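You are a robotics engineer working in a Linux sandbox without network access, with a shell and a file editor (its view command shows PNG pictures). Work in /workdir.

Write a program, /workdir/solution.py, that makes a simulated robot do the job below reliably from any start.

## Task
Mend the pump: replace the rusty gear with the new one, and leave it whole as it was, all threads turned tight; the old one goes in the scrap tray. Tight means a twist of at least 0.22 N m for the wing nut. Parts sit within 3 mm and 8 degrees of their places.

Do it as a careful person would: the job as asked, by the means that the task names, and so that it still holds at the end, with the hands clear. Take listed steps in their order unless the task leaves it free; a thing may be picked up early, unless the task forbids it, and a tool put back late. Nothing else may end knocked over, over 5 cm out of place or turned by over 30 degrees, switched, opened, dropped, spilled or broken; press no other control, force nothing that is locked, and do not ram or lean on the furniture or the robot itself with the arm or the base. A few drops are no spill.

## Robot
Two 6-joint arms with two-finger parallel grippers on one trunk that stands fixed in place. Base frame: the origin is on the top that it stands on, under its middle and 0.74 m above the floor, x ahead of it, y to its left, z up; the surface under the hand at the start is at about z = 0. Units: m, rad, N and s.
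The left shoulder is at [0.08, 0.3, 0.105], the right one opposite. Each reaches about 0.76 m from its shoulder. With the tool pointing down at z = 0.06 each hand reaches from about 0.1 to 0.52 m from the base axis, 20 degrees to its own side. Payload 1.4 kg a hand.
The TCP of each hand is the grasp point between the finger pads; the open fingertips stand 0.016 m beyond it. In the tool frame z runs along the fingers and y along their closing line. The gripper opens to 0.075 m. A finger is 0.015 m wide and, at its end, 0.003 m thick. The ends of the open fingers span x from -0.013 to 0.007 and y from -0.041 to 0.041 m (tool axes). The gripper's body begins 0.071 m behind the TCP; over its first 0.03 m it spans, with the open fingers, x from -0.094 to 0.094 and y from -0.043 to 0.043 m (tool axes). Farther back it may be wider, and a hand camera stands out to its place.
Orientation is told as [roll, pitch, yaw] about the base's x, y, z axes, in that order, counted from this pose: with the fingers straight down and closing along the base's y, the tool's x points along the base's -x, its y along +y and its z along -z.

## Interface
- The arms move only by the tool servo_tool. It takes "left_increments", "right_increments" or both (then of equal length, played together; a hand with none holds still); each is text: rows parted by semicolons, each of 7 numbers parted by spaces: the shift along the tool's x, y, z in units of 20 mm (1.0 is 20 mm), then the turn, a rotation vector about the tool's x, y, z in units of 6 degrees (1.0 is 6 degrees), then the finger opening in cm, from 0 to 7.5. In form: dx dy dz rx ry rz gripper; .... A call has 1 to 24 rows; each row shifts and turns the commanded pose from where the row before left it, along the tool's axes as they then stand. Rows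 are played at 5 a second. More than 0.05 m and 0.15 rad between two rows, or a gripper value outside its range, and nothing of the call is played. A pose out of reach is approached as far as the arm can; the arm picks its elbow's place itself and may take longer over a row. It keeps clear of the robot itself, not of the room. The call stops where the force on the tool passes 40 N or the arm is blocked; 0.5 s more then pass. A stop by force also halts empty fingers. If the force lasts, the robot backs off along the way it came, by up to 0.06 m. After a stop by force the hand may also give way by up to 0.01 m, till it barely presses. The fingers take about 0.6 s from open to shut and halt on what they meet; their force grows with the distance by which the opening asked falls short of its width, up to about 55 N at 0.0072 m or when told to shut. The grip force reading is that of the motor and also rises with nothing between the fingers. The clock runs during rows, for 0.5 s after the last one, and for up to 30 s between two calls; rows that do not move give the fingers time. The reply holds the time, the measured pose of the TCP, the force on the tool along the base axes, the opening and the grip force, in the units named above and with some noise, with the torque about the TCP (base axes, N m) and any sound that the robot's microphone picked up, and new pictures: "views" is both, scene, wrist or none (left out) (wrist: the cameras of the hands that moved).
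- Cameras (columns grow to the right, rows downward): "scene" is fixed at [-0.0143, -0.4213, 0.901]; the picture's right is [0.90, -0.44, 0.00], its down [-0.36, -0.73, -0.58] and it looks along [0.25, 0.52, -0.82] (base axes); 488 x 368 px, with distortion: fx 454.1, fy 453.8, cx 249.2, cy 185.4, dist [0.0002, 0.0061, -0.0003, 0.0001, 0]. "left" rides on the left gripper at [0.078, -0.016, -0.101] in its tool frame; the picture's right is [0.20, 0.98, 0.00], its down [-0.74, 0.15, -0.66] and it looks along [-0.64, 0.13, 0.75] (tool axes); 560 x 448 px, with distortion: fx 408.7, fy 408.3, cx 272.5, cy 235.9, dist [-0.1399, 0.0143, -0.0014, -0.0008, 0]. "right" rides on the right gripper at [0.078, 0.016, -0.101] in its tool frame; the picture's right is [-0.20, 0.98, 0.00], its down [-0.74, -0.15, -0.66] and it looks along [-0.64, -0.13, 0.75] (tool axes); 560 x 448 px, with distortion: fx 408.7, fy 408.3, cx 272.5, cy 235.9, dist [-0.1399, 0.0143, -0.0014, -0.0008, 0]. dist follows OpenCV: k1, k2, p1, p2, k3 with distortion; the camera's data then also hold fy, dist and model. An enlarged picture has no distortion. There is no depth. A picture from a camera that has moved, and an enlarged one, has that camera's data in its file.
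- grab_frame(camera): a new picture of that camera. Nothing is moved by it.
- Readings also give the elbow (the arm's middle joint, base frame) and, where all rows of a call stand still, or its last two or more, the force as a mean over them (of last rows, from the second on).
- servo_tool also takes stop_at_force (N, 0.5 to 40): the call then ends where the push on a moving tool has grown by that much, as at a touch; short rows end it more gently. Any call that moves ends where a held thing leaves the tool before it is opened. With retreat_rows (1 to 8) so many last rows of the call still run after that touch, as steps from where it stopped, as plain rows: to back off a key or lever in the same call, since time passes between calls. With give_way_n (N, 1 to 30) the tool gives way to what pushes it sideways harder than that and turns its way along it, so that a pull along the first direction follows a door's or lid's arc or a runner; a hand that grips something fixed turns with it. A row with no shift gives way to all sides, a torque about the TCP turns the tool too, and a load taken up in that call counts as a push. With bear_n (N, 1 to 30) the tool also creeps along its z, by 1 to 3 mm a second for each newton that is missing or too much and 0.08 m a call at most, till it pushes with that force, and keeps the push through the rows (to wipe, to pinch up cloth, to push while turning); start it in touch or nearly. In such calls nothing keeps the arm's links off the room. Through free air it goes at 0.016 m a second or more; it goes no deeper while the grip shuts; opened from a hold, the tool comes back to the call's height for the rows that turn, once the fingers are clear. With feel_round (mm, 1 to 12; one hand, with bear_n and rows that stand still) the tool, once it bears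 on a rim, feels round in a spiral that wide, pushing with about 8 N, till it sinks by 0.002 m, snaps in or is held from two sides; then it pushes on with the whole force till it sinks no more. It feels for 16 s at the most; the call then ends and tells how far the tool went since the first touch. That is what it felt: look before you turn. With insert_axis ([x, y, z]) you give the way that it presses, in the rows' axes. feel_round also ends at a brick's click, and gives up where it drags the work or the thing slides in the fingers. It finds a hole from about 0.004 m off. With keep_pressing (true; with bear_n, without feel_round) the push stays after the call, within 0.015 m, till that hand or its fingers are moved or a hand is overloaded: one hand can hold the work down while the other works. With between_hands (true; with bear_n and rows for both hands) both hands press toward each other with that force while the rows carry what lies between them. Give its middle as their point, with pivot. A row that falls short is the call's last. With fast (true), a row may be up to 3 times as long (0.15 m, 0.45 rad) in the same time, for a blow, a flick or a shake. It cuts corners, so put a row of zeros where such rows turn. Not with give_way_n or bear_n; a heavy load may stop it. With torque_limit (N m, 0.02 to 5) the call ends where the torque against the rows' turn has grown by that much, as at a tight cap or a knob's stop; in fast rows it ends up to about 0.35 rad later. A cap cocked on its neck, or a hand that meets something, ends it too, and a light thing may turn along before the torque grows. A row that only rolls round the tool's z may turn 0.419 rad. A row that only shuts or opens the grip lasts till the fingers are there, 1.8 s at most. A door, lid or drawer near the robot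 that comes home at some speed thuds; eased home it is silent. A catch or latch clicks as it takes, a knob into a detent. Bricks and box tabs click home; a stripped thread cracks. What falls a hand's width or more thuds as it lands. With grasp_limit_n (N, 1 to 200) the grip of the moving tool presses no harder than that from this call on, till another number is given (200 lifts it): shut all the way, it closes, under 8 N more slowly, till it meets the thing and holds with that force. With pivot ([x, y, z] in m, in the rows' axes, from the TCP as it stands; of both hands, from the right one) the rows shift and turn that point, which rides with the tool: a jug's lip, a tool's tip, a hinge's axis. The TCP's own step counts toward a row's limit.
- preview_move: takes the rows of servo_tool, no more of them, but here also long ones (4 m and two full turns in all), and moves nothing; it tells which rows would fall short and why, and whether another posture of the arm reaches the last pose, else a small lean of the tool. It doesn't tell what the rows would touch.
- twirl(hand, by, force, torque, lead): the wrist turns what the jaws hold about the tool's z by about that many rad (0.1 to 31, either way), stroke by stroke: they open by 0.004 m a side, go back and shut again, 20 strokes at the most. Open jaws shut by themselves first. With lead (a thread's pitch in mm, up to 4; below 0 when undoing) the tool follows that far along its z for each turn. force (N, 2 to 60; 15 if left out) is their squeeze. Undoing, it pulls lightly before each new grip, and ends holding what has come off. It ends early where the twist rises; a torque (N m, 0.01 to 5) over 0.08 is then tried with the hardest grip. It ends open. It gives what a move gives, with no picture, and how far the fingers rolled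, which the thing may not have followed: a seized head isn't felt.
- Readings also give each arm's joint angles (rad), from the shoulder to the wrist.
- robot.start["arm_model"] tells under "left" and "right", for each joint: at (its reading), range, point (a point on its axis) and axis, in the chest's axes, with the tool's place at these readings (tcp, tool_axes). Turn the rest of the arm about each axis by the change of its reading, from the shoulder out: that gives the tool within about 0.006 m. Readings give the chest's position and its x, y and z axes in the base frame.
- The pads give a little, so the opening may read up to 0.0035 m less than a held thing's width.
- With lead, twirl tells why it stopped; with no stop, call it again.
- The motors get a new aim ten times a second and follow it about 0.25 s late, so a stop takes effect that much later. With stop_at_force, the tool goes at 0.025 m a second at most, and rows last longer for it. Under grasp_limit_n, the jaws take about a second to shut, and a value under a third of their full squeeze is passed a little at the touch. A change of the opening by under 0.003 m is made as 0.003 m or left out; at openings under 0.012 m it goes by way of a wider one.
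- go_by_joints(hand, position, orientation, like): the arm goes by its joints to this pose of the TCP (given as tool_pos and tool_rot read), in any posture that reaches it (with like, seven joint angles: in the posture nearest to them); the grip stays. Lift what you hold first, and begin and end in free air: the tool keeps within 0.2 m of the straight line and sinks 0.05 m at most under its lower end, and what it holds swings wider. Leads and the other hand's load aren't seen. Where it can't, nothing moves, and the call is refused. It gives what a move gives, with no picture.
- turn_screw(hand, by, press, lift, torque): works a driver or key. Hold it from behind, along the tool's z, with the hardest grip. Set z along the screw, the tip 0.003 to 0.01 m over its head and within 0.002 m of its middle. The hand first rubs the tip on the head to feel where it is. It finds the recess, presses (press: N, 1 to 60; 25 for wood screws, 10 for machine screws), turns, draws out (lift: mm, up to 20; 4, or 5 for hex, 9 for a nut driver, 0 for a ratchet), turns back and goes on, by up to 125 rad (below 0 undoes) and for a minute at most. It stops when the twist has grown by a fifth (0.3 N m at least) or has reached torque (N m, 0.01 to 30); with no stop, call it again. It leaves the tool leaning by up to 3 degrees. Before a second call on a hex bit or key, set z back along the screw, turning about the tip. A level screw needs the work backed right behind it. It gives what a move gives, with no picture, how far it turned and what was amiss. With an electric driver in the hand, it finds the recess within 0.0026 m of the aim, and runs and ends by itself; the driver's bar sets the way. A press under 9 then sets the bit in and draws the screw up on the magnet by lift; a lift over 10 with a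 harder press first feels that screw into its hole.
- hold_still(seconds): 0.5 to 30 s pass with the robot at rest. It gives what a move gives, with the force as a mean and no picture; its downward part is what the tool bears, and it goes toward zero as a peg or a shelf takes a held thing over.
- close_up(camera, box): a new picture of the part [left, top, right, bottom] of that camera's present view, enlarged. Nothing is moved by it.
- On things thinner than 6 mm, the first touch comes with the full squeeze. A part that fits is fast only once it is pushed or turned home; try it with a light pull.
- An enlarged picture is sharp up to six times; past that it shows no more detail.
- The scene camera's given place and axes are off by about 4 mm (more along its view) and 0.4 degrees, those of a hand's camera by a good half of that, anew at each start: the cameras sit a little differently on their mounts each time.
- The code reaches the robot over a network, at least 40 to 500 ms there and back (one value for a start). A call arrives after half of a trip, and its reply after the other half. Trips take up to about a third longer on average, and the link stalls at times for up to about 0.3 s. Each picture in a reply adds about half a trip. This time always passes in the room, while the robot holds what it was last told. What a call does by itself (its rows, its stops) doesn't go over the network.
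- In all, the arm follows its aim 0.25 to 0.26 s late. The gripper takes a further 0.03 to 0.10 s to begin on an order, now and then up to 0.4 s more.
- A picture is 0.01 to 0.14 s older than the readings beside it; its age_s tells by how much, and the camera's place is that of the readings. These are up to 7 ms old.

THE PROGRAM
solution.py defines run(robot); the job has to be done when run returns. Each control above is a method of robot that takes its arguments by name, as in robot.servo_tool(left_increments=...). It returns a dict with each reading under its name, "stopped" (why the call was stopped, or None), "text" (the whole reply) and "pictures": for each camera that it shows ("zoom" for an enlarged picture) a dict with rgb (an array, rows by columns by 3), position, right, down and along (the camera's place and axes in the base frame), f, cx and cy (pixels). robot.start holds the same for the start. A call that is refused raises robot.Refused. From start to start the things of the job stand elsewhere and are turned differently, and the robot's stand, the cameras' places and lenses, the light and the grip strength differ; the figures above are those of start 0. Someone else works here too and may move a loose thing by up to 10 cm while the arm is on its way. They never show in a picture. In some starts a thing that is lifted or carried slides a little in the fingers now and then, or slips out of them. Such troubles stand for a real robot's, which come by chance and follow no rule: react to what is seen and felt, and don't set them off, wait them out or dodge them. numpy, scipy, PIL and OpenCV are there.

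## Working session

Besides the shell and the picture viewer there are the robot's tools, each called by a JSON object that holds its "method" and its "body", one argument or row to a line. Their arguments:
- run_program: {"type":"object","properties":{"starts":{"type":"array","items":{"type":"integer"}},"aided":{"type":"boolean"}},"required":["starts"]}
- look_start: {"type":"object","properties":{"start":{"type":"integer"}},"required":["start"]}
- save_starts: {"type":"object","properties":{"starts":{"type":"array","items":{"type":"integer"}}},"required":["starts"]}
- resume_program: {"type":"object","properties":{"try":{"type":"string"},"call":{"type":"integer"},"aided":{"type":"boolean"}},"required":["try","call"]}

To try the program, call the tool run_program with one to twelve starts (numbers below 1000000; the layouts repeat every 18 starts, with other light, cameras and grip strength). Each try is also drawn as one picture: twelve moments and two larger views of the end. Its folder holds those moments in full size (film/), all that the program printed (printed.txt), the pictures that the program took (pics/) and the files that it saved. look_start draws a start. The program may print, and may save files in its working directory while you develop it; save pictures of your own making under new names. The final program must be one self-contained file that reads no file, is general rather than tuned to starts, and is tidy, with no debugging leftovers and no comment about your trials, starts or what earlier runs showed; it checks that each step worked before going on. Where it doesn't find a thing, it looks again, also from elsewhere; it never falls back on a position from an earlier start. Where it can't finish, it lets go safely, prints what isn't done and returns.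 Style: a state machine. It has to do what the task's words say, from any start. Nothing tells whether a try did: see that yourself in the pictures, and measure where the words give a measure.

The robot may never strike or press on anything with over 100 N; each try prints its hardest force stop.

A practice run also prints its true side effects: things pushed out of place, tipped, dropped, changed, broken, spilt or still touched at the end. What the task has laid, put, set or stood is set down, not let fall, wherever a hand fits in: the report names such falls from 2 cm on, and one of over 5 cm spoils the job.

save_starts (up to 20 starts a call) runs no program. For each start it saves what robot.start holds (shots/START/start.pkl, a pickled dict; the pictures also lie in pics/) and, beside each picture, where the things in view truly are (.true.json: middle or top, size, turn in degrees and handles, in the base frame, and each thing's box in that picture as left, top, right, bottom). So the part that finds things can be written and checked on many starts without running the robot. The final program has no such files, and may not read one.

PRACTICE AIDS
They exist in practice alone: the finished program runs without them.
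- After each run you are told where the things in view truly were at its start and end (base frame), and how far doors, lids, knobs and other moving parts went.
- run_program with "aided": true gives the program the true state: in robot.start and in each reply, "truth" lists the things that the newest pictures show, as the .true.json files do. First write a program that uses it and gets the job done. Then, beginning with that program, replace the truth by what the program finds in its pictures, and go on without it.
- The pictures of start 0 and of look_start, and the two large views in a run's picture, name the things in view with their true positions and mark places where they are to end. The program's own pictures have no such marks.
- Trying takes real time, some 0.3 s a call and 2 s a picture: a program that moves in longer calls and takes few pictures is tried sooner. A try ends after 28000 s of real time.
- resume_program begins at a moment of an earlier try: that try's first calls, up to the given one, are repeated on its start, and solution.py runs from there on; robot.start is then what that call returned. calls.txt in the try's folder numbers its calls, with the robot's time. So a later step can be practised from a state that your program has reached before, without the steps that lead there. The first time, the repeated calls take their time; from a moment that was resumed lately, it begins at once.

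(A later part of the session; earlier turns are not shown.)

```bash
cd /workdir; cat src/g_bench.py
```

```text
# ---------------------------------------------------------------- the bench: what is where, and how to move it

class Relief:
    """How high things stand over the table, grown by several margins."""
    MARGINS = np.array([2, 4, 8, 14, 22]) * MM

    def __init__(self, heights):
        self.heights, self.bare = heights, depth_in(heights == 0)
        self.levels = np.stack([grown(heights, margin) + margin for margin in self.MARGINS], -1)
        self.levels[..., -1] = np.maximum(self.levels[..., -1], 42 * MM)

    def clearance(self, points):
        """The widest margin that these points keep; 0 if they keep none."""
        return np.r_[0, self.MARGINS][(points[:, 2:] > self.levels[cells(points)]).all(0).sum()]


class Move:
    """A part to be taken by a hand with a grip, and put at a place in a pose like rest, for the onward hand."""

    def __init__(self, part, hand, hold, grip, place='table', rest=np.eye(4)):
        self.part, self.hand, self.hold, self.grip = part, hand, hold, grip
        self.place, self.rest, self.onward, self.attitude = place, rest, hand, rest @ grip
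        self.goal, self.cost = None, np.inf

    def allows(self, rest):
        """Whether the hand comes from above and keeps off the table while it holds the part in this pose."""
        tool = rest @ self.grip
        from_above = tool[2, 2] < -0.4 and abs(tool[2, 1]) < 0.4
        return from_above and apply(tool, hand_shell(self.hold.opening))[:, 2].min() > 2.5 * MM

    def rightings(self, pose):
        """Poses in which to let go of a part taken from this one so that it ends more upright, each with its cost."""
        part = self.part
        for number, rest in enumerate(part.rests[:max(part.rest_at(pose), 1)]):
            axis = unit(np.cross(UP, (rest @ self.grip)[:3, 2]))
            tips = np.arange(6 * DEG, part.tip + DEG, 6 * DEG) if lies(pose) and not number else []
            for tip, tipped in [(0, rest), *((tip, part.standing(turn(axis * tip))) for tip in tips)]:
                if self.allows(tipped):
                    yield 6 * tip + 4 * (number > 0), tipped
                    break


def gear(name, colour, model, lying=None):
    holds = [Hold(12, 22, (0, 0, 53)), Hold(12, 25, (0, 0, 54), 6),
             Hold(35, 52, (0, 0, 29), 9), Hold(35, 44, (0, 0, 29), 3)]
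    tumbles = [about_y(tilt * DEG) @ about_z(TOOTH / 2) for tilt in (90, 114, 61, 180)]
    return Part(name, model, (colour, 34, 32, TOOTH), (IDLER, 17.4, 37.4, 63), holds, tumbles, lying=lying)


def wear_plate():
    holds = [Hold(56, 75, (0, 0, 6.8)), *(Hold(56, 68, (x, 0, 6.8)) for x in (0, -25, 25, -50, 50))]
    return Part('wear plate', plate_model(), (ORANGE, 100, 8, np.pi), (0, 55, 103, 109), holds, sag=4)


def cover():
    holds = [Hold(56, 75, (0, 0, 9)), Hold(56, 75, (0, 0, 11), 6),
             *(Hold(56, 68, (x, 0, 15)) for x in (0, -25, 25, -50, 50)),
             *(Hold(22, 44, (0, y, 11), 5, about_x(np.pi / 2)) for y in (-21, 21))]
    tumbles = [about(angle * DEG) for about in (about_y, about_x) for angle in (-90, 90)] + [about_x(np.pi)]
    return Part('cover', cover_model(), (ALLOY, 100, 22, 2 * np.pi), (0, 63, 103, 109), holds, tumbles,
                lying=tumbled_cover_model(), tip=6, sag=5)


def washer(x):
    holds = [Hold(22, 40, (0, 0, 6.8)), Hold(22, 30, (0, 0, 4), 4)]
    glossy = washer_model((62, 62, 74), (25, 25, 30), stress=(0.7, 1.9, 1.5))
    return Part('washer', washer_model(BLACK), ((46, 46, 57), 22, 6, 0), (x, 85, 103, 109), holds, [about_y(np.pi / 2)],
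                loose=glossy, tip=42)


def wing_nut(x):
    holds = [Hold(16, 48, (0, 0, 7)), Hold(16, 26, (0, 0, 7)),
             *(Hold(37.5, 50, (0, 0, 15.5), 5, about_z(yaw * DEG), grounded=True) for yaw in (70, 90, 110))]
    tumbles = [about_x(tilt * DEG) @ about_z(roll * DEG) for tilt, roll in ((90, -20), (90, 20), (118, 0))]
    return Part('wing nut', nut_model(), (BRASS, 24, 10, np.pi), (x, 93, 103, 109), holds, tumbles, tip=42)


class Bench:
    def __init__(self, hands):
        self.hands = hands
        self.old = gear('rusty gear', RUST, gear_model(RUST, (75, 38, 12)))
        self.new = gear('new gear', GREY, gear_model(GREY, MIRRORED, stress=(0.7, 1.5, 1.5), mirrors=True),
                        gear_model((140, 135, 137), stress=(0.25, 3, 2)))
        self.plate, self.cover = wear_plate(), cover()
        self.washers, self.nuts = list(map(washer, STUDS)), list(map(wing_nut, STUDS))
        self.new.place = 'table'
        self.stack = [self.plate, self.cover, *self.washers, *self.nuts]
        self.parts = [self.old, self.new, *self.stack]
        self.tight = set()
        self.tray = Thing('scrap tray', tray_model(), (YELLOW, 120, 20, np.pi))
        self.casing = body_model()
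        self.pump = Thing('pump', self.landmark(), (RED, 110, 35, 2 * np.pi))
        self.leaflet = Thing('leaflet', leaflet_model(), (PAPER, 260, 130, 2 * np.pi))
        self.mesh = 0.0
        self.free = np.zeros(GRID.shape[:2], bool)

    def firm(self):
        """The parts on the pump that look the same each time."""
        return [part for part in self.stack if part not in self.nuts and part.place == 'pump' and not self.proud(part)]

    def proud(self, part):
        """Whether a part on the pump stands higher than its seat."""
        return part.pose is not None and (part.pose - part.seat)[2, 3] > 3 * MM

    def landmark(self):
        return self.casing + [prism.moved(part.seat) for part in self.firm() for prism in part.model]

    def bodies(self, *without):
        """Models and poses of all that is known."""
        known = [(thing.model_at(thing.pose), thing.pose) for thing in (self.leaflet, self.tray, *self.parts)
                 if thing.pose is not None and thing not in without]
        return known + ([] if self.pump in without or self.pump.pose is None else [(self.casing, self.pump.pose)])

    def seat(self, part):
        return self.pump.pose @ part.seat

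    def sight(self, hand):
        """Set a hand's errors right by its view of the pump."""
        return hand.sight(self.landmark(), self.pump.pose, self.bodies(self.pump, *self.firm()))

    def note_table(self, view):
        scan = Scan(view, self.bodies())
        self.free |= scan.read(scan.table, GRID)

    def spot_on_pump(self, part, view):
        """Fit a part over its seat, at whatever height and turn it has there."""
        others = [(model, shifted(pose, -UP * 2 * MM)) for model, pose in self.bodies(part)]
        seat, tries, doubt = self.seat(part), [], spread((0.7, 0.7, 2), (0.5, 0.5, 8))
        turns = np.arange(0, part.period, 12 * DEG) if part.spins else [0.0]
        for angle, height in itertools.product(turns, np.arange(0, part.entry - seat[2, 3], 7 * MM)):
            poses = [seat @ flat(0, 0, height + z * MM, angle) for z in range(-3, 4)]
            tries += zip(Outline(view, part.model, poses[3], others, 260).scores(poses, 2), poses)
        tries.sort(key=lambda found: -found[0])
        starts = [pose for _, pose in tries[:2]] + [part.pose] * (part.place == 'pump')
        fits = [refine(view, part.model, start, doubt, part.middle, others, (8, 5, 3, 2.5)) for start in starts]
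        return max((fit for fit in fits if (fit.pose - seat)[2, 3] > -2 * MM), key=lambda fit: fit.evidence,
                   default=Fit(seat, 0.0, 0, np.eye(6)))

    def find(self, thing, views):
        """Look for a thing: on its seat if it was last near that, else first where it was and on open table."""
        likely = 0.15 + 0.85 * (thing is self.tray or depth_in(grown(self.free, 15 * MM) > 0) > 15 * MM)
        likely = likely + np.any([near(pose[:3, 3], 0.13) for pose in thing.failures], 0)
        likely = likely * (heights_of(self.bodies(self.pump, self.tray, *self.parts)) < 20 * MM)
        if thing is not self.tray and any(norm((pose - self.seat(thing))[:2, 3]) < 50 * MM for pose in thing.failures):
            fit = max((self.spot_on_pump(thing, view) for view in views), key=lambda fit: fit.evidence)
            if thing.shown_by(fit):
                thing.pose, thing.place = flat(*self.seat(thing)[:2, 3], fit.pose[2, 3], yaw_of(fit.pose)), 'pump'
                return True
        if thing is self.old and any(map(self.shows_scrap, views)):
            thing.pose, thing.place = shifted(self.tray.pose, UP * 4 * MM), 'tray'
            return True
        thing.pose = thing.seek(views, self.bodies(thing), likely)
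        if thing.pose is None:
            return False
        if thing is self.plate and thing.failures and thing.pose[:3, 0] @ thing.failures[0][:3, 0] < 0:
            thing.pose = thing.pose @ flat(0, 0, 0, np.pi)
        return True

    def shows_scrap(self, view):
        """Whether there is a patch of rust in the tray."""
        if self.tray.pose is None:
            return False
        scan = Scan(view, self.bodies(self.tray, self.old))
        rusty = (np.abs(scan.tones - self.old.colour) < (0.9, 0.1, 0.3)).all(-1)
        inside = (np.abs(apply(inv(self.tray.pose), GRID)[..., :2]) < (0.07, 0.05)).all(-1)
        return scan.read(rusty, GRID[inside] + UP * 30 * MM).sum() * CELL ** 2 > (18 * MM) ** 2

    def find_leaflet(self, views):
        """The leaflet is tall and easily brushed. Look for it behind the pump, where it faces the robot."""
        front = self.pump.pose @ flat(0, 0, 0, np.pi * (self.pump.pose[:3, 1] @ self.pump.pose[:3, 3] < 0))
        others, turns, doubt = self.bodies(self.leaflet), np.arange(-20, 21, 4) * DEG, spread((15, 15, 3), (1, 1, 5))
        fits = [self.leaflet.spot(view, front @ flat(aside, 0.25), others, 0.07, turns, doubt)
                for view in views for aside in (-0.1, 0, 0.1)]
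        fit = max(fits, key=lambda fit: fit.evidence)
        self.leaflet.pose = fit.pose if fit.score > 0.36 and fit.edges > 150 else None

    def strays(self):
        """The loose parts that lie or lean on other things, the highest first."""
        heights = {part: apply(part.pose, part.middle)[2] - apply(part.resting(part.pose), part.middle)[2]
                   for part in self.parts if part.place == 'table'}
        return [part for part in sorted(heights, key=heights.get, reverse=True) if heights[part] > 3 * MM]

    def relief(self, *without):
        """Known things as they are. Where the table was never seen, something stands that is taller the wider it is."""
        standing = [part for part in self.parts if part.place == 'hand']
        self.free |= grown(heights_of(self.bodies(*standing)), 12 * MM) > 0
        depth = depth_in(grown(depth_in(~self.free) > 10 * MM, 15 * MM) > 0)
        robot = [([solid(disc(0, 0, 50), 0, 80, BLACK), solid(disc(0, 0, 44), 0, 500, BLACK)], np.eye(4))]
        robot += [([solid(disc(0, 0, 94), 0, 130, BLACK)], frame(hand.chain.base)) for hand in self.hands]
        unknown = np.where(depth > 0, np.clip(2.2 * depth - 30 * MM, 30 * MM, 0.3), 0)
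        return Relief(np.maximum(heights_of(self.bodies(*without, *standing) + robot), unknown))

    # ---- planning

    def way_out(self, move, pose, place):
        """The tool's poses from where a part stands at that place till it is clear of it."""
        part = move.part
        rise = {'pump': part.clear + 3 * MM - pose[2, 3], 'tray': 45 * MM, 'table': 25 * MM}[place]
        poses = [pose @ move.grip, shifted(pose, UP * (rise + part.sag)) @ move.grip]
        if place == 'pump' and part in self.nuts:
            first = move.hand.chain.bearing(pose[:3, 3]) - heading(poses[0])
            poses[1:] = [nudged(poses[0], np.r_[UP * z, UP * (first + angle * DEG)], pose[:3, 3])
                         for angle, z in ((-90, 8 * MM), (-45, 8 * MM), (0, 8 * MM), (45, 8 * MM), (90, rise))]
            eased = [move.hand.within_reach(pose, 9, 0) for pose in poses]
            poses = [pose if other is None else other for pose, other in zip(poses, eased)]
        return poses

    def strain(self, move, pose, place, relief):
        """How awkward it is to take or put a part at this pose; inf if it can't be done."""
        poses, points = self.way_out(move, pose, place), hand_shell(move.hold.thickness + 7 * MM, move.hold.opening)
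        angles, points = move.hand.angles_for(poses[0]), apply(poses[0], points)
        bottom = apply(pose, move.part.shell)[:, 2].min()
        points[:, 2] += max(-bottom, 0)
        if move.part.place == 'hand':
            points[:, 2] += np.clip(bottom + 3 * MM - points[:, 2].min(), 0, 8 * MM)
        if move.hand.chain.slack(angles) < ROOM or not all(map(relief.clearance, (points, move.hand.bulk(angles)))):
            return np.inf
        room, roomy = move.hand.room(*poses), relief.clearance(points + UP * (points[:, 2:] < 45 * MM) * 22 * MM)
        lean, cramp = np.pi - min(map(tilt_of, poses)), 5 * MM / max(roomy, MM)
        if place == 'pump' and move.part in self.nuts:
            cramp = 20 * max(norm((pose[:3, 3] - move.hand.chain.base)[:2]) - 0.36, 0)
        shyness = move.hand.shyness(angles)
        if room < ROOM or (place == 'table' and shyness > 0.7):
            return np.inf
        return 0.04 / room + 3 * lean + 0.2 * angles[5] ** 2 + cramp + 4 * shyness

    def strain_to_right(self, moves, pose, relief):
        """How awkward it is to take a part, lying so, with the best of these moves that right it."""
        return min([9] + [cost + self.strain(move, pose, 'table', relief) for cost, move in moves])

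    def spots(self, move, relief):
        """Places for a part, each with its cost, the cheapest first."""
        part = move.part
        if move.place == 'pump':
            return [(0.0, self.seat(part)[:3, 3])]
        if move.place == 'tray':
            return [(abs(x) * 10, apply(self.tray.pose, (x, 0, 4 * MM))) for x in (0, -0.025, 0.025)]
        points = GRID[::8, ::8][relief.bare[::8, ::8] > 28 * MM + np.ptp(part.shell[:, 1]) / 2]
        costs = 2 * np.linalg.norm(points - part.pose[:3, 3] * (1, 1, 0), axis=1)
        for hand in (move.hand, move.onward):
            out = points - hand.chain.base
            costs += 8 * np.maximum(np.abs(np.linalg.norm(out, axis=1) - 0.28) - 0.06, 0)
            costs += 20 * np.maximum(0.06 - out[:, 0], 0)
        order = np.argsort(costs)
        return [(costs[i], points[i]) for i in np.r_[order[:60], order[60:540:8]]]

    def poses_at(self, move, point):
        """A part's poses at a point that leave the hand turned this way or that."""
        part, bearing = move.part, move.hand.chain.bearing(point)
        facing = bearing - heading(move.rest @ move.grip)
        if move.place != 'pump':
            yaws = facing + np.arange(-105, 106, 35) * DEG
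        elif part in self.nuts:
            yaws = [facing + np.pi / 2]
        elif part.round:
            yaws = facing + np.arange(-108, 109, 18) * DEG
            yaws = self.meshing(yaws) if part is self.new else yaws
        else:
            yaws = [yaw_of(self.pump.pose)]
        return [frame(point, about_z(yaw)) @ move.rest for yaw in yaws]

    def meshing(self, yaw):
        """The nearest turn at which the new gear's teeth stand as the old one's did."""
        return yaw + wrap(self.mesh - yaw, TOOTH)

    def aim(self, move, relief):
        """Choose where a move is to end; tells whether there is such a place."""
        part, move.goal, move.cost, found, sequels = move.part, None, np.inf, 0, []
        if move.place == 'table' and part.rest_at(move.rest):
            moves = [Move(part, hand, hold, grip)
                     for _, hold, grip in part.grips(move.rest, part.holds[1:5]) for hand in self.hands]
            sequels = [(cost, other)
                       for other in moves if other.allows(move.rest) for cost, _ in other.rightings(move.rest)]
        for cost, point in self.spots(move, relief):
            poses = [pose for pose in self.poses_at(move, point)
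                     if move.place != 'table' or relief.bare[cells(apply(pose, part.shell))].min() > 26 * MM]
            costs = [cost + self.strain(move, pose, move.place, relief) for pose in poses]
            if sequels:
                costs = [cost + (cost < move.cost and self.strain_to_right(sequels, pose, relief))
                         for cost, pose in zip(costs, poses)]
            if min(costs, default=np.inf) < move.cost:
                move.goal, move.cost = poses[int(np.argmin(costs))], min(costs)
            found += move.goal is not None
            if found > 5:
                break
        return move.goal is not None

    def aim_aside(self, move, relief):
        """Choose a place on the table for a held part: as it was to rest, else with the hand as planned or as it is."""
        move.place = 'table'
        for pose in (move.rest, move.attitude @ inv(move.grip), move.part.pose):
            move.rest = move.part.standing(pose[:3, :3])
            if self.aim(move, relief):
                return True
        return False

    def picks(self, part, holds, relief):
        """The easiest move of each kind that takes a part from where it is, with its cost."""
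        picks = {}
        for hand, (kind, hold, grip) in itertools.product(self.hands, part.grips(part.pose, holds)):
            move = Move(part, hand, hold, grip)
            cost = self.strain(move, part.pose, part.place, relief) + 0.1 * holds.index(hold)
            cost += 3 * sum(norm(gap(part.pose @ grip, tool)[3:]) < 20 * DEG for tool in part.foiled)
            if cost < picks.get((hand, kind), (np.inf,))[0]:
                points = apply(grip, hand_shell(hold.thickness + 2 * MM))
                if all(prism.clearance(points).min() > 0 for prism in part.model):
                    picks[hand, kind] = cost, move
        return sorted(picks.values(), key=lambda pick: pick[0])

    def endings(self, pick, place):
        """Where and how a part that is taken so may be put on its way to a place, each with its cost."""
        part = pick.part
        as_it_is = part.standing(part.resting(part.pose)[:3, :3]) if lies(part.pose) else np.eye(4)
        if place == 'tray' or pick.hold is part.holds[0]:
            yield 0, place, as_it_is
        for cost, rest in pick.rightings(part.pose):
            yield 10 + cost, 'table', rest
        if lies(part.pose) and pick.allows(as_it_is):
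            yield 21, 'table', as_it_is

    def plan(self, part, place):
        """The least awkward move that brings a part to a place or, if none does, nearer to it by way of the table."""
        relief, target = self.relief(part), (self.tray.pose if place == 'tray' else self.seat(part))[:3, 3]
        for holds in [part.holds[:1]] * (not lies(part.pose)) + [part.holds[1:]] * (part.place != 'pump'):
            options = [(cost + extra, Move(part, pick.hand, pick.hold, pick.grip, *ending))
                       for cost, pick in self.picks(part, holds, relief)
                       for extra, *ending in self.endings(pick, place)]
            best, least, patience = None, np.inf, 16
            for cost, move in sorted(options, key=lambda option: option[0]):
                if place == 'tight':
                    return move
                if move.place != place:
                    move.onward = min(self.hands, key=lambda hand: norm(target - hand.chain.base))
                if cost < least - 0.3 and self.aim(move, relief) and cost + move.cost < least:
                    best, least = move, cost + move.cost
                patience -= best is not None
                if patience < 0:
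                    break
            if best:
                return best
        return None

    def make_room(self, part):
        """A move that takes another loose part out of the way of this one, if there is any."""
        outline = apply(part.pose, part.shell[::5])[:, :2]
        gaps = {other: cdist(outline, apply(other.pose, other.shell[::5])[:, :2]).min()
                for other in self.parts if other.place == 'table' and other is not part}
        for other in sorted(gaps, key=gaps.get):
            if gaps[other] < 22 * MM or (gaps[other] < 0.1 and self.picks(part, part.holds, self.relief(part, other))):
                move = self.plan(other, 'table')
                if move:
                    return move
        return None

    def shoves(self, part, relief):
        """Ways to give a loose part more room: the gain, where the fingertips go, their way, and whether they drag.

        What stands on edge may be pushed near its top, so that it tips over; what is flat may be dragged by its top.
        """
        points, middle = apply(part.pose, part.shell), apply(part.pose, part.middle)
        floor, top = max(points[:, 2].min(), 0), points[:, 2].max()
        levels = [floor] + [top - 18 * MM] * int(lies(part.pose) and top > floor + 45 * MM)
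        handles = apply(part.pose, [hold.place[:3, 3] for hold in part.holds]) * (1, 1, 0)
        handles[:, 2] = heights_of([(part.model, part.pose)])[cells(handles)]
        airy = depth_in(relief.heights < 70 * MM)

        def room(shift):
            under = cells(points + shift)
            return (np.minimum(relief.bare[under], 60 * MM) + 0.2 * np.minimum(airy[under], 0.15)).mean()

        def grippable(pose):
            return any(self.strain(Move(part, hand, hold, grip), pose, 'table', relief) < np.inf
                       for _, hold, grip in list(part.grips(pose, part.holds))[::1 + 6 * part.round]
                       for hand in self.hands)

        def jammed(shift):
            return (relief.heights[cells(points + shift)] > points[:, 2] + 2 * MM).mean()

        for yaw, length in itertools.product(np.arange(0, 360, 15) * DEG, (40 * MM, 90 * MM)):
            R = about_z(yaw)
            way = R[:, 0] * length
            if max(jammed(way * share) for share in np.linspace(0.1, 1, 10)) > jammed(0) + 0.02:
                continue
            gain = room(way) - room(0) - 0.04 * length + 20 * MM * grippable(shifted(part.pose, way))
            for level, share in itertools.product(levels, (0.5, 0.3, 0.7, 0.12, 0.88)):
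                along, across, _ = (points[np.abs(points[:, 2] - level - 7 * MM) < 10 * MM] @ R).T
                aside = across.min() + share * np.ptp(across)
                back = along[np.abs(across - aside) < 7 * MM].min(initial=along.max())
                knack = 0.06 * np.ptp(across) * (level > floor) - 0.02 * abs(share - 0.5)
                yield gain + knack, R @ (back - 12 * MM, aside, level), way, False
            for handle in handles if not part.spins and abs(part.pose[2, 2]) > 0.8 else ():
                yield gain + 0.1 * (handle - middle) @ R[:, 0] - 8 * MM, handle, way, True

    def plan_shove(self, part):
        """A hand, its pose, its way and whether it drags, for giving a loose part more room; None if there is none."""
        relief, whole, shut, best, most = self.relief(part), self.relief(), hand_shell(0.0), None, -15 * MM
        yaws, leans = np.arange(0, 360, 30) * DEG, np.array([0, 18, -18, 34]) * DEG
        tips = flat(0, 0, -FINGER[0][0] * MM)
        for gain, place, way, drags in sorted(self.shoves(part, relief), key=lambda shove: -shove[0]):
            if gain < most or any(norm((place - other)[:2]) < 20 * MM for other in part.barred):
                continue
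            for hand, yaw, lean in itertools.product(self.hands, yaws, leans):
                start = tool_pose(place + UP * (3 + 6 * abs(np.sin(lean))) * MM, yaw, lean) @ tips
                room = hand.room(start, shifted(start, way), shifted(start, UP * 30 * MM))
                merit = gain - (0.3 / max(room, ROOM) + 4 * abs(lean) + 8 * norm(place - hand.chain.base)) * MM
                if room > ROOM and merit > most:
                    points = np.vstack([apply(start, shut), hand.bulk(hand.angles_for(start))])
                    if whole.clearance(points) and all(relief.clearance(points + way * k / 10) for k in range(1, 11)):
                        best, most = (hand, start, way, drags), merit
        return best


class Route:
    """The search for a short way that leaves room for a hand; points lie on the hand and on what it holds."""
    DEAREST, GIRTH = 25.0, 0.12

    def __init__(self, hand, relief, points):
        self.hand, self.relief, self.points = hand, relief, points

    def kept(self, angles):
        points = np.vstack([apply(self.hand.pose_at(angles), self.points), self.hand.bulk(angles)])
        return max(self.relief.clearance(points), 0.5 * MM)

    def stops(self, angles, other):
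        """Postures by which to leave or reach this one: above it, beside it, and drawn back with either roll."""
        hand, pose = self.hand, self.hand.pose_at(angles)
        shifts = [UP * z for z in (15, 35, 60, 100)]
        shifts += [about_z(yaw * DEG) @ (45, 0, z) for yaw in range(0, 360, 45) for z in (0, 35)]
        poses = [hand.within_reach(shifted(pose, shift * MM), inward=0) for shift in shifts]
        drawn = [hand.withdrawn(angles, height, reach)
                 for height in (0.12, 0.17, 0.22) for reach in (np.inf, 0.27, 0.17)]
        drawn += [np.r_[posture[:5], other[5]] for posture in drawn]
        return [hand.angles_for(pose) for pose in poses if pose is not None] + drawn

    def leg(self, start, end):
        """The cost of going evenly between two postures, and rows for it: the less room, the dearer and slower.

        A hand that has no room at the start may go some way before it gets any.
        """
        share, cost, rows, trapped = 0.0, 0.0, [], True
        while share < 1 and cost < self.DEAREST:
            angles = start + (end - start) * share
            motion = self.hand.chain.forward(angles)[1] @ (end - start)
            speed, spin = np.linalg.norm(motion.reshape(2, 3), axis=1) + 1e-9
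            kept, length = self.kept(angles), speed + self.GIRTH * spin
            trapped &= kept < MM
            kept = 1.2 * MM if trapped else kept
            step = min(max(1.2 * kept, 3 * MM) / length, 0.12 / max(spin, np.abs(end - start).max()), 1.000001 - share)
            share, cost = share + step, cost + step * length * (Relief.MARGINS[-1] / kept) ** 2
            rows.append(start + (end - start) * min(share, 1))
        return cost + 0.02, rows + [end]

    def rows(self, end):
        """Joint angles for the rows that lead to this posture; None if there is no way."""
        stops = [self.hand.aimed, end]
        for stop in self.stops(*stops) + self.stops(*stops[::-1]):
            if self.kept(stop) > 3 * MM and min(norm(stop - other) for other in stops) > 0.02:
                stops.append(stop)
        poses = np.array([self.hand.pose_at(stop) for stop in stops])
        cramp = np.array([2 * Relief.MARGINS[-1] ** 2 / self.kept(stop) for stop in stops]) - 0.03
        lengths = cdist(poses[:, :3, 3], poses[:, :3, 3]) + self.GIRTH * cdist(stops, stops, 'chebyshev')
        costs, legs = 1.3 * lengths + cramp + cramp[:, None], {}
        while True:
            totals, before = dijkstra(costs, indices=0, return_predecessors=True)
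            if totals[1] >= self.DEAREST:
                return None
            way = [(before[1], 1)]
            while way[0][0] != 0:
                way.insert(0, (before[way[0][0]], way[0][0]))
            if all(leg in legs for leg in way):
                return [angles for leg in way for angles in legs[leg]]
            for a, b in set(way) - set(legs):
                costs[a, b], legs[a, b] = self.leg(stops[a], stops[b])
```

```bash
cd /workdir; cat src/h_job.py
```

```text
# ---------------------------------------------------------------- the job

# Postures as Hand.posture takes them, and for each round of a search how far beyond the place and how turned to look.
OUTLOOKS = [(45, 0.22, 0.26, 88, 24), (-15, 0.22, 0.21, 88, 12), (15, 0.18, 0.2, -22, 12), (-30, 0.18, 0.2, -66, 12),
            (-45, 0.14, 0.2, -88, 24)]
SEARCHES = [[(0, 0), (0, 60), (0, -60)], [(0.09, 100), (0.09, -100), (-0.1, 0)]]
PARKED = (30, 0.17, 0.18, 0, 5)
THREAD, TIGHT = 7.5 * MM, 0.34


class Setback(Exception):
    """A step did not work; the text says how."""


class NoWay(Setback):
    """A hand can't get to a pose, and has not moved."""


def screwed(pose, angle):
    """A nut's pose after it is turned so far on its thread."""
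    return pose @ flat(0, 0, PITCH * angle / (2 * np.pi), angle)


class Job:
    """The state machine. A state is a method that does one step, checks it and returns the next state."""

    def __init__(self, robot):
        self.robot = robot
        self.hands = [Hand(robot, side) for side in ('right', 'left')]
        self.bench = Bench(self.hands)
        self.move = self.push = self.part = self.hand = self.sought = None
        self.setbacks, self.in_a_row = collections.Counter(), 0
        self.given_up, self.last_tries = False, 4

    def run(self):
        state, budget = self.survey, 500
        while state:
            budget -= 1
            self.given_up |= budget < 0
            try:
                state = state()
            except Exception as setback:  # a refused call or a sum that fails is a setback like any other
                state = self.weigh(setback)

    def weigh(self, setback):
        """The state that follows a setback."""
        print(f'{self.part.name if self.part else "pump"}: {setback}')
        self.setbacks[self.part] += 1
        self.in_a_row += 1
        self.given_up |= self.in_a_row > 15 or self.setbacks[self.part] > 30
        if self.given_up:
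            self.last_tries -= 1
            if self.last_tries < 0:
                return self.abandon if self.last_tries == -1 else self.report
        return self.recover

    # ---- motions and looks

    @property
    def holding(self):
        return self.part is not None and self.part.place == 'hand'

    def gripped(self):
        return abs(self.hand.width - self.move.hold.thickness + MM) < 3.5 * MM

    def check(self, stopped=None):
        """After a motion: it ran to its end, and a part that was in the hand still is."""
        if self.holding:
            self.part.pose = self.hand.pose @ inv(self.move.grip)
            if not self.gripped():
                raise Setback('it slipped out of the fingers')
        if stopped:
            raise Setback(stopped)

    def swing(self, hand, posture, look=True):
        """Go between postures that lie high over the table."""
        hand.regain()
        self.check(hand.play([(angles, 0) for angles in hand.sweep(hand.aimed, posture)], look))

    def travel(self, hand, pose, opening=None, look=True):
        """Go clear of everything to a pose, or as near to it as the arm reaches."""
        hand.regain()
        relief, width, steps = self.bench.relief(), round(hand.width + 2 * MM, 3), []
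        if opening is not None and abs(opening - hand.width) > 3 * MM:
            swept, rise = apply(hand.goal, hand_shell(width, opening)), 0.0
            while relief.clearance(swept + UP * rise) < 4 * MM and rise < 60 * MM:
                rise += 10 * MM
            if rise:
                self.check(hand.move(shifted(hand.goal, UP * rise), stride=10 * MM))
            width, steps = opening + 2 * MM, [(None, opening)] * 2
        points = hand_shell(width)
        if self.holding and hand is self.hand:
            points = np.vstack([points, apply(inv(self.move.grip), self.part.shell)])
        end = hand.within_reach(pose)
        way = end is not None and Route(hand, relief, points).rows(hand.angles_for(end))
        if not way:
            hand.dead_ends += [hand.angles_for(end)] if end is not None else []
            raise NoWay('the hand has no clear way')
        self.check(hand.play(steps + [(angles, opening) for angles in way], look))

    def park(self, hand):
        if norm(hand.aimed - hand.posture(*PARKED)) > 0.15:
            self.travel(hand, hand.pose_at(hand.posture(*PARKED)), 0, look=False)

    def park_other(self):
        self.park(*(hand for hand in self.hands if hand is not self.hand))

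    def scene(self):
        return View(self.robot.grab_frame(camera='scene')['pictures']['scene'])

    def look_round(self):
        """Both hands look over the table and at the pump. Gives their views."""
        pump, shots, seen = self.bench.pump, [], 0
        for hand in self.hands:
            outward = np.sign(hand.chain.base[1]) / DEG
            bearing = hand.chain.bearing(hand.read[:3, 3]) * outward
            self.swing(hand, hand.posture(bearing, 0.22, 0.19, 0, 11), look=False)
            for outlook in OUTLOOKS:
                self.swing(hand, hand.posture(*outlook))
                shots.append((hand, hand.snapshot()))
            if pump.pose is None:
                found = pump.seek([hand.view(shot) for hand, shot in shots], [], doubt=spread((15, 15, 10), (4, 4, 8)))
                pump.pose = None if found is None else pump.resting(found)
            if pump.pose is not None:
                place = pump.pose[:3, 3]
                bearing, reach = hand.chain.bearing(place) * outward, norm(place - hand.chain.base)
                for aside, back, *rest in ((0, 0.06, 0.2, 0, 15), (8, 0.04, 0.19, -50, 20), (-8, 0.04, 0.19, 50, 20),
                                           (0, 0.1, 0.17, 0, 5)):
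                    posture = hand.posture(bearing + aside, min(reach - back, 0.33), *rest)
                    if hand.chain.slack(posture) > 0:
                        self.swing(hand, posture)
                        seen += self.bench.sight(hand)
                        shots.append((hand, hand.snapshot()))
            self.swing(hand, hand.withdrawn(hand.aimed, 0.18, 0.18), look=False)
            self.swing(hand, hand.posture(*PARKED), look=False)
        if seen < 2:
            raise Setback('the hands do not see the pump')
        views = [hand.view(shot) for hand, shot in shots]
        for view in views:
            self.bench.note_table(view)
        return views

    def sight(self):
        seen = self.bench.sight(self.hand)
        self.check()
        return seen

    def regard(self, span):
        """Look at the part of the move where it should be, and set its pose right; tells whether it is there."""
        part, bench, before = self.part, self.bench, self.part.pose
        if part.place == 'pump':
            if not self.sight() and span > 10 * MM:
                raise Setback('the hand does not see the pump')
            fit = bench.spot_on_pump(part, self.hand.view())
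            if fit.holds:
                rise, angle = (fit.pose - before)[2, 3], wrap(yaw_of(fit.pose) - yaw_of(before), part.period or 1)
                part.pose = before @ flat(0, 0, rise * (abs(rise) > 2.5 * MM), angle * part.spins)
        else:
            reversible = lies(before) if part is bench.new else part is bench.cover and not lies(before)
            turns = [0] + [-12, 12] * bool(part.period or lies(before)) + [180] * (reversible and span > 10 * MM)
            fit = part.spot(self.hand.view(), before, bench.bodies(part), span, np.multiply(turns, DEG))
            part.pose = fit.pose if fit.holds else before
        if part.round and not lies(part.pose):
            self.move.grip = flat(0, 0, 0, yaw_of(inv(part.pose) @ before)) @ self.move.grip
        return fit.holds

    def regard_in_hand(self):
        """Measure how the part sits between the fingers, where it may have slid."""
        part, move, hand = self.part, self.move, self.hand
        view, pose, axes = hand.view(), hand.pose @ inv(move.grip), hand.pose[:3, :3]
        model, others, pivot = part.model_at(pose), self.bench.bodies(part), apply(move.grip, move.hold.touch)
        spin = spread(0, (0, 0, 6 * part.spins), pose[:3, :3])
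        slight = spread((1, 0.4, 1), (0.5, 0.8, 0.5), axes) + spin
        wide = spread((4, 0.4, 4), (0.5, 8, 0.5), axes) + spin
        snug = max((refine(view, model, pose @ flat(0, 0, 0, angle * DEG), slight, pivot, others, (6, 4, 2.5, 2.5))
                    for angle in ((0, -14, 14) if part.spins else (0,))), key=lambda fit: fit.score)
        tipped = [nudged(snug.pose, np.r_[0, 0, 0, axes[:, 1] * angle * DEG], apply(snug.pose, pivot))
                  for angle in range(-16, 17, 4)]
        starts = sorted((slide(view, model, start, 10 * MM, others, pivot, axes.T[[0, 2]]) for start in tipped),
                        key=lambda found: -found[1])
        loose = max((refine(view, model, start, wide, pivot, others, prior=snug.pose) for start, _ in starts[:2]),
                    key=lambda fit: fit.score)
        fit = loose if loose.score > snug.score + 0.07 else snug
        if fit.holds:
            move.grip = inv(fit.pose) @ hand.pose
        self.check()

    def rise(self, height, force=10):
        """Draw straight up, as far as the arm reaches; tells whether nothing held it back."""
        end = self.hand.within_reach(shifted(self.hand.goal, UP * height), inward=0)
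        return end is not None and self.hand.press(end, force) < 6 * MM

    def let_go(self):
        """Open the fingers and lift them off the part."""
        hand, part = self.hand, self.part
        hand.bear(0)
        hand.grip(max(self.move.hold.opening, hand.width))
        top = apply(part.pose, part.shell)[:, 2].max() if part.pose is not None else 30 * MM
        height = np.clip(top + 12 * MM - apply(hand.pose, hand_shell(WIDE))[:, 2].min(), 25 * MM, 95 * MM)
        end = hand.within_reach(shifted(hand.goal, UP * height))
        self.check(end is not None and hand.move(end, stride=8 * MM, look=True))

    # ---- turning a nut

    def swivel(self):
        """How far the hand is turned from the middle of its stroke."""
        return wrap(heading(self.hand.goal) - self.hand.chain.bearing(self.part.pose[:3, 3]))

    def stroke(self, end, stride, push=0.0, rest=0, **options):
        """Turn the held nut till the hand is swivelled so far; tells whether the twist stopped it."""
        nut, hand, start = self.part, self.hand, self.swivel()
        angles = np.linspace(0, end - start, int(abs(end - start) / stride) + 2)[1:]
        steps = hand.steps(shifted(screwed(nut.pose, angle), -UP * push) @ self.move.grip for angle in angles)
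        stopped = hand.play(steps + [(None, None)] * rest, **options)
        nut.pose = screwed(nut.pose, self.swivel() - start)
        if (stopped and 'torque' not in stopped) or not self.gripped():
            raise Setback(stopped or 'the fingers lost their hold')
        return bool(stopped)

    def regrip(self, way, look=False):
        """Let go of the nut, swivel the hand by half a turn and take hold again."""
        nut, hand, move = self.part, self.hand, self.move
        poses = [nut.pose @ flat(0, 0, 0, way * angle) @ move.grip for angle in np.linspace(0, np.pi, 10)[1:]]
        steps = [(None, move.hold.opening)] * 2 + hand.steps(poses)
        nut.pose = nut.pose @ flat(0, 0, 0, np.pi)
        if look:
            self.check(hand.play(steps, look, fast=True))
            self.sight()
            hand.settle(poses[-1], 1.2 * MM)
        self.check(hand.play(([] if look else steps + [(None, None)]) + [(None, move.hold.shut)] * 2, fast=True))
        if not self.gripped():
            raise Setback('the fingers missed it')

    def comes_off(self):
        """Try the held nut with a light pull; if it stays, stop pulling."""
        hand, here, low = self.hand, self.hand.goal, self.hand.pose[2, 3]
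        hand.press(shifted(here, UP * 10 * MM), 4)
        if not self.gripped():
            raise Setback('the fingers lost their hold')
        if hand.pose[2, 3] - low > 6 * MM:
            return True
        self.check(hand.move(here))
        return False

    # ---- the states

    def survey(self):
        """Find the pump, set the arms right by it, and see what else is on the table."""
        bench = self.bench
        scene = self.scene()
        found = bench.pump.seek([scene], [])
        bench.pump.pose = None if found is None or self.setbacks[None] % 2 else bench.pump.resting(found)
        views = self.look_round()
        for part in (bench.old, *bench.stack):
            part.pose = bench.seat(part)
        bench.find_leaflet([scene, self.scene()])
        for thing in (bench.tray, bench.new):
            bench.find(thing, views)
        return self.choose

    def steps_left(self):
        """What is still to be done, in order: each a part and where it is to go."""
        bench, steps = self.bench, []
        if bench.old.place == 'pump':
            if bench.new.pose is not None and lies(bench.new.pose):
                steps.append((bench.new, 'pump'))
            steps += [(part, 'table') for part in reversed(bench.stack) if part.place == 'pump']
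        if bench.old.place != 'tray':
            steps.append((bench.old, 'tray'))
        for part in (bench.new, *bench.stack):
            if part.place != 'pump':
                steps.append((part, 'pump'))
            elif part in bench.nuts and part not in bench.tight:
                steps.append((part, 'tight'))
            elif bench.proud(part):
                steps.append((part, 'table'))
        return steps

    def choose(self):
        """Plan the next move."""
        steps, bench = self.steps_left(), self.bench
        if self.given_up or not steps:
            return self.finish
        self.part, place = steps[0]
        for thing in bench.parts + [bench.tray] * (bench.old.place != 'tray'):
            if thing.pose is None:
                self.part, self.sought = self.part if thing is bench.tray else thing, thing
                return self.search
        errands = [(part, place if part is self.part else 'table') for part in bench.strays()] + steps[:1]
        move = next(filter(None, itertools.starmap(bench.plan, errands)), None) or bench.make_room(self.part)
        if (move is None or len(self.part.foiled) > 2) and self.part.place == 'table':
            self.push = bench.plan_shove(self.part)
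            if self.push:
                self.move, self.hand = None, self.push[0]
                return self.shove
        if move is None:
            self.move = None
            raise Setback('no hand can move it')
        self.move, self.part, self.hand = move, move.part, move.hand
        return self.approach

    def search(self):
        """Look for something that is not where it was: round that place first, then everywhere."""
        thing, bench, hand, views = self.sought, self.bench, self.hand, []
        found = self.carry if self.holding else self.choose
        places = [np.r_[pose[:2, 3], 35 * MM] for pose in thing.failures[::-max(len(thing.failures) - 1, 1)]]
        places[1:] = [other for other in places[1:] if norm(other - places[0]) > 0.06]
        for place, looks in itertools.product(places, SEARCHES):
            self.park_other()
            bearing = hand.chain.bearing(place)
            for beyond, yaw in looks:
                with contextlib.suppress(NoWay):
                    pose = hand.facing(place + about_z(bearing) @ (beyond, 0, 0), bearing + yaw * DEG, 0.145)
                    self.travel(hand, pose, None if self.holding else 0)
                    self.sight()
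                    views.append(hand.view())
            if views and bench.find(thing, views):
                return found
        if self.holding:
            self.move.place = 'table'
            return self.carry
        for hand in self.hands:
            self.park(hand)
        if bench.find(thing, self.look_round()) or bench.find(thing, [self.scene()]):
            return found
        self.in_a_row, thing.failures = self.in_a_row + 3, []
        raise Setback(f'the {thing.name} is nowhere to be seen')

    def miss(self, thing):
        """Note that a thing is not where it was thought to be."""
        thing.lose()
        raise Setback(f'the {thing.name} is not where it was')

    def shove(self):
        """Push or drag a part that can't be gripped where it lies out on to open table."""
        part, (hand, start, way, drags) = self.part, self.push
        part.barred.append(apply(start, PADS))
        self.park_other()
        self.travel(hand, shifted(start, UP * 30 * MM), 0)
        self.sight()
        hand.settle(shifted(start, UP * 30 * MM), 1.5 * MM)
        short = hand.press(shifted(start, -UP * 10 * MM * drags), 6)
        if short > (5 + 17 * drags) * MM:
            hand.regain()
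            self.rise(25 * MM)
            raise Setback('the fingers do not get at it')
        if drags:
            hand.grip(None, 4, bear_n=15)
            hand.move(shifted(hand.goal, way), stride=4 * MM, bear_n=15)
        else:
            start = shifted(start, UP * (short + 2 * MM) * hand.touched)
            hand.settle(start, MM)
            hand.press(shifted(start, way), 9)
        gone = (hand.pose - start)[:3, 3] * (1, 1, 0)
        if not drags:
            hand.move(shifted(hand.goal, -unit(way) * 12 * MM))
        self.rise(35 * MM)
        part.pose = shifted(part.pose, gone + UP * 20 * MM)
        if norm(gone) > 20 * MM:
            part.foiled, part.barred = [], []
        part.lose()
        raise Setback('it had to be pushed')

    def approach(self):
        """Bring the open hand over the part, looking at it on the way."""
        part, move, planned = self.part, self.move, self.part.pose
        self.park_other()
        for span in [11 * MM] if part.place == 'pump' else [22 * MM, 11 * MM]:
            pose = shifted(part.pose @ move.grip, UP * 30 * MM)
            if span > 20 * MM:
                touch = apply(part.pose @ move.grip, move.hold.touch)
                top = apply(part.pose, part.shell)[:, 2].max()
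                pose = self.hand.facing(touch, heading(pose), max(top - touch[2] + 0.05, 0.095))
            self.travel(self.hand, pose, move.hold.opening)
            must_show = self.setbacks[part] if part.place == 'pump' else span > 20 * MM or not lies(planned)
            if not self.regard(span) and must_show:
                self.miss(part)
            turned = (lies(planned) or not part.round) and norm(gap(planned, part.pose)[3:]) > 1
            if turned or norm((part.pose - planned)[:3, 3]) > 12 * MM:
                return self.choose
        return self.take

    def take(self):
        """Go down round the part and shut the fingers on it."""
        part, move, hand = self.part, self.move, self.hand
        above = hand.within_reach(shifted(part.pose @ move.grip, UP * 30 * MM))
        if above is not None:
            hand.settle(above, 1.5 * MM)
        if hand.press(part.pose @ move.grip, 8) > 7 * MM:
            raise Setback('the fingers met something on the way down')
        hand.settle(part.pose @ move.grip, 1.5 * MM)
        if not self.regard(6 * MM) and part.place != 'pump' and not self.in_a_row and not lies(part.pose):
            raise Setback('it is not seen between the fingers')
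        hand.settle(part.pose @ move.grip)
        if move.hold.grounded and lies(part.pose):
            hand.press(shifted(hand.goal, -UP * 12 * MM), 4)
            hand.move(shifted(hand.goal, -UP * 2 * MM))
        self.check(hand.grip(move.hold.shut))
        if not self.gripped():
            raise Setback('the fingers missed it')
        if part.place == 'pump' and part in self.bench.nuts:
            return self.tighten if move.place == 'tight' else self.unscrew
        if part is self.bench.old and part.place == 'pump':
            self.bench.mesh = yaw_of(part.pose)
        move.grip = move.hold.squared(inv(part.pose) @ hand.pose)
        return self.lift

    def unscrew(self):
        """Turn the nut off, half a turn at a time."""
        nut = self.part
        for count in range(20):
            if self.swivel() < np.pi / 2:
                self.stroke(np.pi / 2, 0.3 if count > 1 else 0.135, fast=count > 1)
            if (nut.pose - nut.seat)[2, 3] > THREAD - 0.3 * PITCH and self.comes_off():
                nut.pose = self.hand.pose @ inv(self.move.grip)
                return self.lift
            self.regrip(-1, look=count == 0)
        raise Setback('it does not come off')

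    def lift(self):
        """Draw the part straight up till it is clear."""
        part = self.part
        clear = self.bench.way_out(self.move, part.pose, part.place)[-1]
        part.place = 'hand'
        self.bench.tight.discard(part)
        self.hand.bear(part.sag)
        self.check(self.hand.move(clear, stride=4 * MM, look=True))
        self.regard_in_hand()
        return self.carry

    def carry(self):
        """Bring the part over where it is to go."""
        part, move, hand, bench = self.part, self.move, self.hand, self.bench
        if move.place == 'tray' and bench.tray.pose is None:
            self.sought = bench.tray
            return self.search
        relief = bench.relief(part)
        if (self.given_up or not bench.aim(move, relief)) and not bench.aim_aside(move, relief):
            raise Setback('there is no room to put it down')
        over = bench.way_out(move, move.goal, move.place)[-1]
        if move.place == 'pump' and part in (bench.plate, bench.cover):
            across = bench.pump.pose[:3, 1]
            self.travel(hand, shifted(over, across * np.sign(across @ (hand.chain.base - over[:3, 3])) * 75 * MM))
            if not self.sight():
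                raise Setback('the hand does not see the pump')
        self.travel(hand, over)
        if move.place == 'tray':
            fit = bench.tray.spot(hand.view(), bench.tray.resting(bench.tray.pose), bench.bodies(bench.tray), 20 * MM)
            if not fit.holds:
                self.miss(bench.tray)
            moved, bench.tray.pose = norm((fit.pose - bench.tray.pose)[:3, 3]), fit.pose
            if moved > 8 * MM:
                return self.carry
        return self.insert if move.place == 'pump' else self.set_down

    def set_down(self):
        """Lower the part till it touches the table or the tray."""
        move, hand = self.move, self.hand
        facing = heading(move.goal @ move.grip)
        self.regard_in_hand()
        move.goal = frame(move.goal[:3, 3], about_z(facing - heading(move.goal @ move.grip)) @ move.goal[:3, :3])
        hand.settle(shifted(move.goal, UP * 25 * MM) @ move.grip, 2 * MM)
        short = hand.press(shifted(move.goal, -UP * 12 * MM) @ move.grip, 4)
        self.check()
        if short > 20 * MM:
            self.bench.free &= ~near(move.goal[:3, 3], 30 * MM)
            raise Setback('something is in the way of putting it down')
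        return self.release

    def line_up(self, height):
        """Hold the part true over its seat, at that height."""
        part, move, hand = self.part, self.move, self.hand
        for _ in range(2):
            self.sight()
            self.regard_in_hand()
            if part is self.bench.new:
                move.goal = frame(move.goal[:3, 3], about_z(self.bench.meshing(yaw_of(move.goal))))
            pose = shifted(move.goal, UP * (height - move.goal[2, 3])) @ move.grip
            eased = hand.within_reach(pose, 10, 0, ROOM / 2)
            hand.settle(pose if eased is None else eased, 0.6 * MM, 4)
        self.check()

    def work_in(self):
        """The part bears on a rim or a tooth: twist it or feel round till it sinks."""
        part, hand = self.part, self.hand
        if part is self.bench.new:
            here, centre, high = hand.goal, part.pose[:3, 3], part.pose[2, 3]
            self.check(hand.play(hand.steps(nudged(here, np.r_[-UP * 5 * MM, UP * 18 * DEG * np.sin(phase)], centre)
                                            for phase in np.linspace(0, 2 * np.pi, 23))))
            if high - part.pose[2, 3] > 3 * MM:
                return
        hand.grip(None, bear_n=10, feel_round=5, insert_axis=[float(x) for x in -hand.aim[2, :3]])
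        self.check()

    def insert(self):
        """Lower the part on to its seat."""
        part, move, hand = self.part, self.move, self.hand
        self.line_up(part.entry + 6 * MM)
        if part in self.bench.nuts:
            return self.start_thread
        for attempt in range(4 if part is self.bench.new else 2):
            if attempt:
                self.work_in()
            short = hand.press(shifted(move.goal, -UP * 6 * MM) @ move.grip, 6)
            self.check()
            if short < 9 * MM:
                return self.release
        raise Setback('it does not go down to its seat')

    def start_thread(self):
        """Set the nut on its stud, and turn it under a light push till it holds."""
        nut, move, hand = self.part, self.move, self.hand
        hand.press(shifted(move.goal, UP * (THREAD - 5 * MM)) @ move.grip, 4)
        self.check()
        if self.setbacks[nut] % 2:
            self.work_in()
        rest = flat(*move.goal[:2, 3], move.goal[2, 3] + THREAD, yaw_of(move.goal))
        move.grip = shifted(move.grip, UP * (nut.pose - rest)[2, 3])
        nut.pose = rest
        self.stroke(-np.pi / 2, 0.135, push=4 * MM)
        threaded = nut.pose
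        hand.relax()
        if self.comes_off():
            raise Setback('the thread did not take')
        move.goal = threaded
        return self.release

    def tighten(self):
        """Run the nut down, then turn on in small steps till the twist exceeds that of the idle strokes by enough."""
        nut, hand, idle = self.part, self.hand, [0.07]
        for count in range(44):
            close = (nut.pose - nut.seat)[2, 3] < 2 * PITCH
            if self.swivel() <= -1.4:
                self.regrip(1, look=count < 2)
            elif self.stroke(-np.pi / 2, 0.135 if close else 0.3, fast=not close, torque_limit=0.15 if close else 0.25):
                twists = [0.0]
                while self.swivel() > -105 * DEG and len(twists) < 18:
                    self.stroke(self.swivel() - 3 * DEG, 0.1, rest=3)
                    twists.append(hand.torque[2])
                    if np.mean(twists[-2:]) > min(np.median(idle), 0.15) + TIGHT:
                        self.bench.tight.add(nut)
                        self.move.goal = frame(self.bench.seat(nut)[:3, 3], nut.pose[:3, :3])
                        return self.release
            else:
                idle.append(hand.torque[2])
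        raise Setback('it does not come tight')

    def release(self):
        """Let go of the part where it rests, and see that it stays there."""
        part, move, hand = self.part, self.move, self.hand
        hand.bear(0)
        hand.relax()
        self.check()
        on_pump = move.place in ('pump', 'tight')
        part.pose, part.place = (move.goal, 'pump') if on_pump else (part.resting(part.pose), move.place)
        self.let_go()
        hidden = part.place == 'table' and tilt_of(hand.pose) < 145 * DEG
        if not (self.regard(10 * MM) or hidden or (part.place == 'tray' and self.bench.shows_scrap(hand.view()))):
            self.miss(part)
        self.in_a_row, part.failures, part.foiled, part.barred = 0, [], [], []
        return self.choose

    def recover(self):
        """Get clear after a setback, and go on from how things stand."""
        if self.part is None:
            return self.report if self.given_up else self.survey
        part = self.part
        if self.holding and not self.gripped():
            part.lose()
        if self.holding:
            on_pump = self.move.place == 'pump' and norm((part.pose - self.bench.seat(part))[:2, 3]) < 10 * MM
            self.rise(max((part.clear + 3 * MM if on_pump else 50 * MM) - part.pose[2, 3], 3 * MM))
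            self.check()
            if self.setbacks[part] % 3 == 2:
                self.move.place = 'table'
            return self.carry
        if self.move is not None and self.move.part is part:
            self.let_go()
            if part.place == 'table' and part.pose is not None:
                part.foiled.append(part.pose @ self.move.grip)
        if part.place == 'table' and part.pose is not None and self.in_a_row % 2 == 0:
            part.lose()
        return self.choose

    def abandon(self):
        """Nothing else works: lower what is held on to whatever lies under it, and let go."""
        if self.holding:
            self.hand.press(shifted(self.hand.goal, -UP * (self.part.pose[2, 3] + 5 * MM)), 4)
            self.hand.relax()
            self.part.place = 'table'
        if self.move is not None:
            self.let_go()
        return self.report

    def finish(self):
        """Take the hands clear."""
        for hand in self.hands:
            self.park(hand)
        return self.report

    def report(self):
        """Say what isn't done."""
        left = ', '.join(f'tighten the {part.name}' if place == 'tight' else f'bring the {part.name} to the {place}'
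                         for part, place in self.steps_left())
        print(f'Not done: {left}.' if left else 'The pump is mended, and the rusty gear is in the scrap tray.')


def run(robot):
    Job(robot).run()
```

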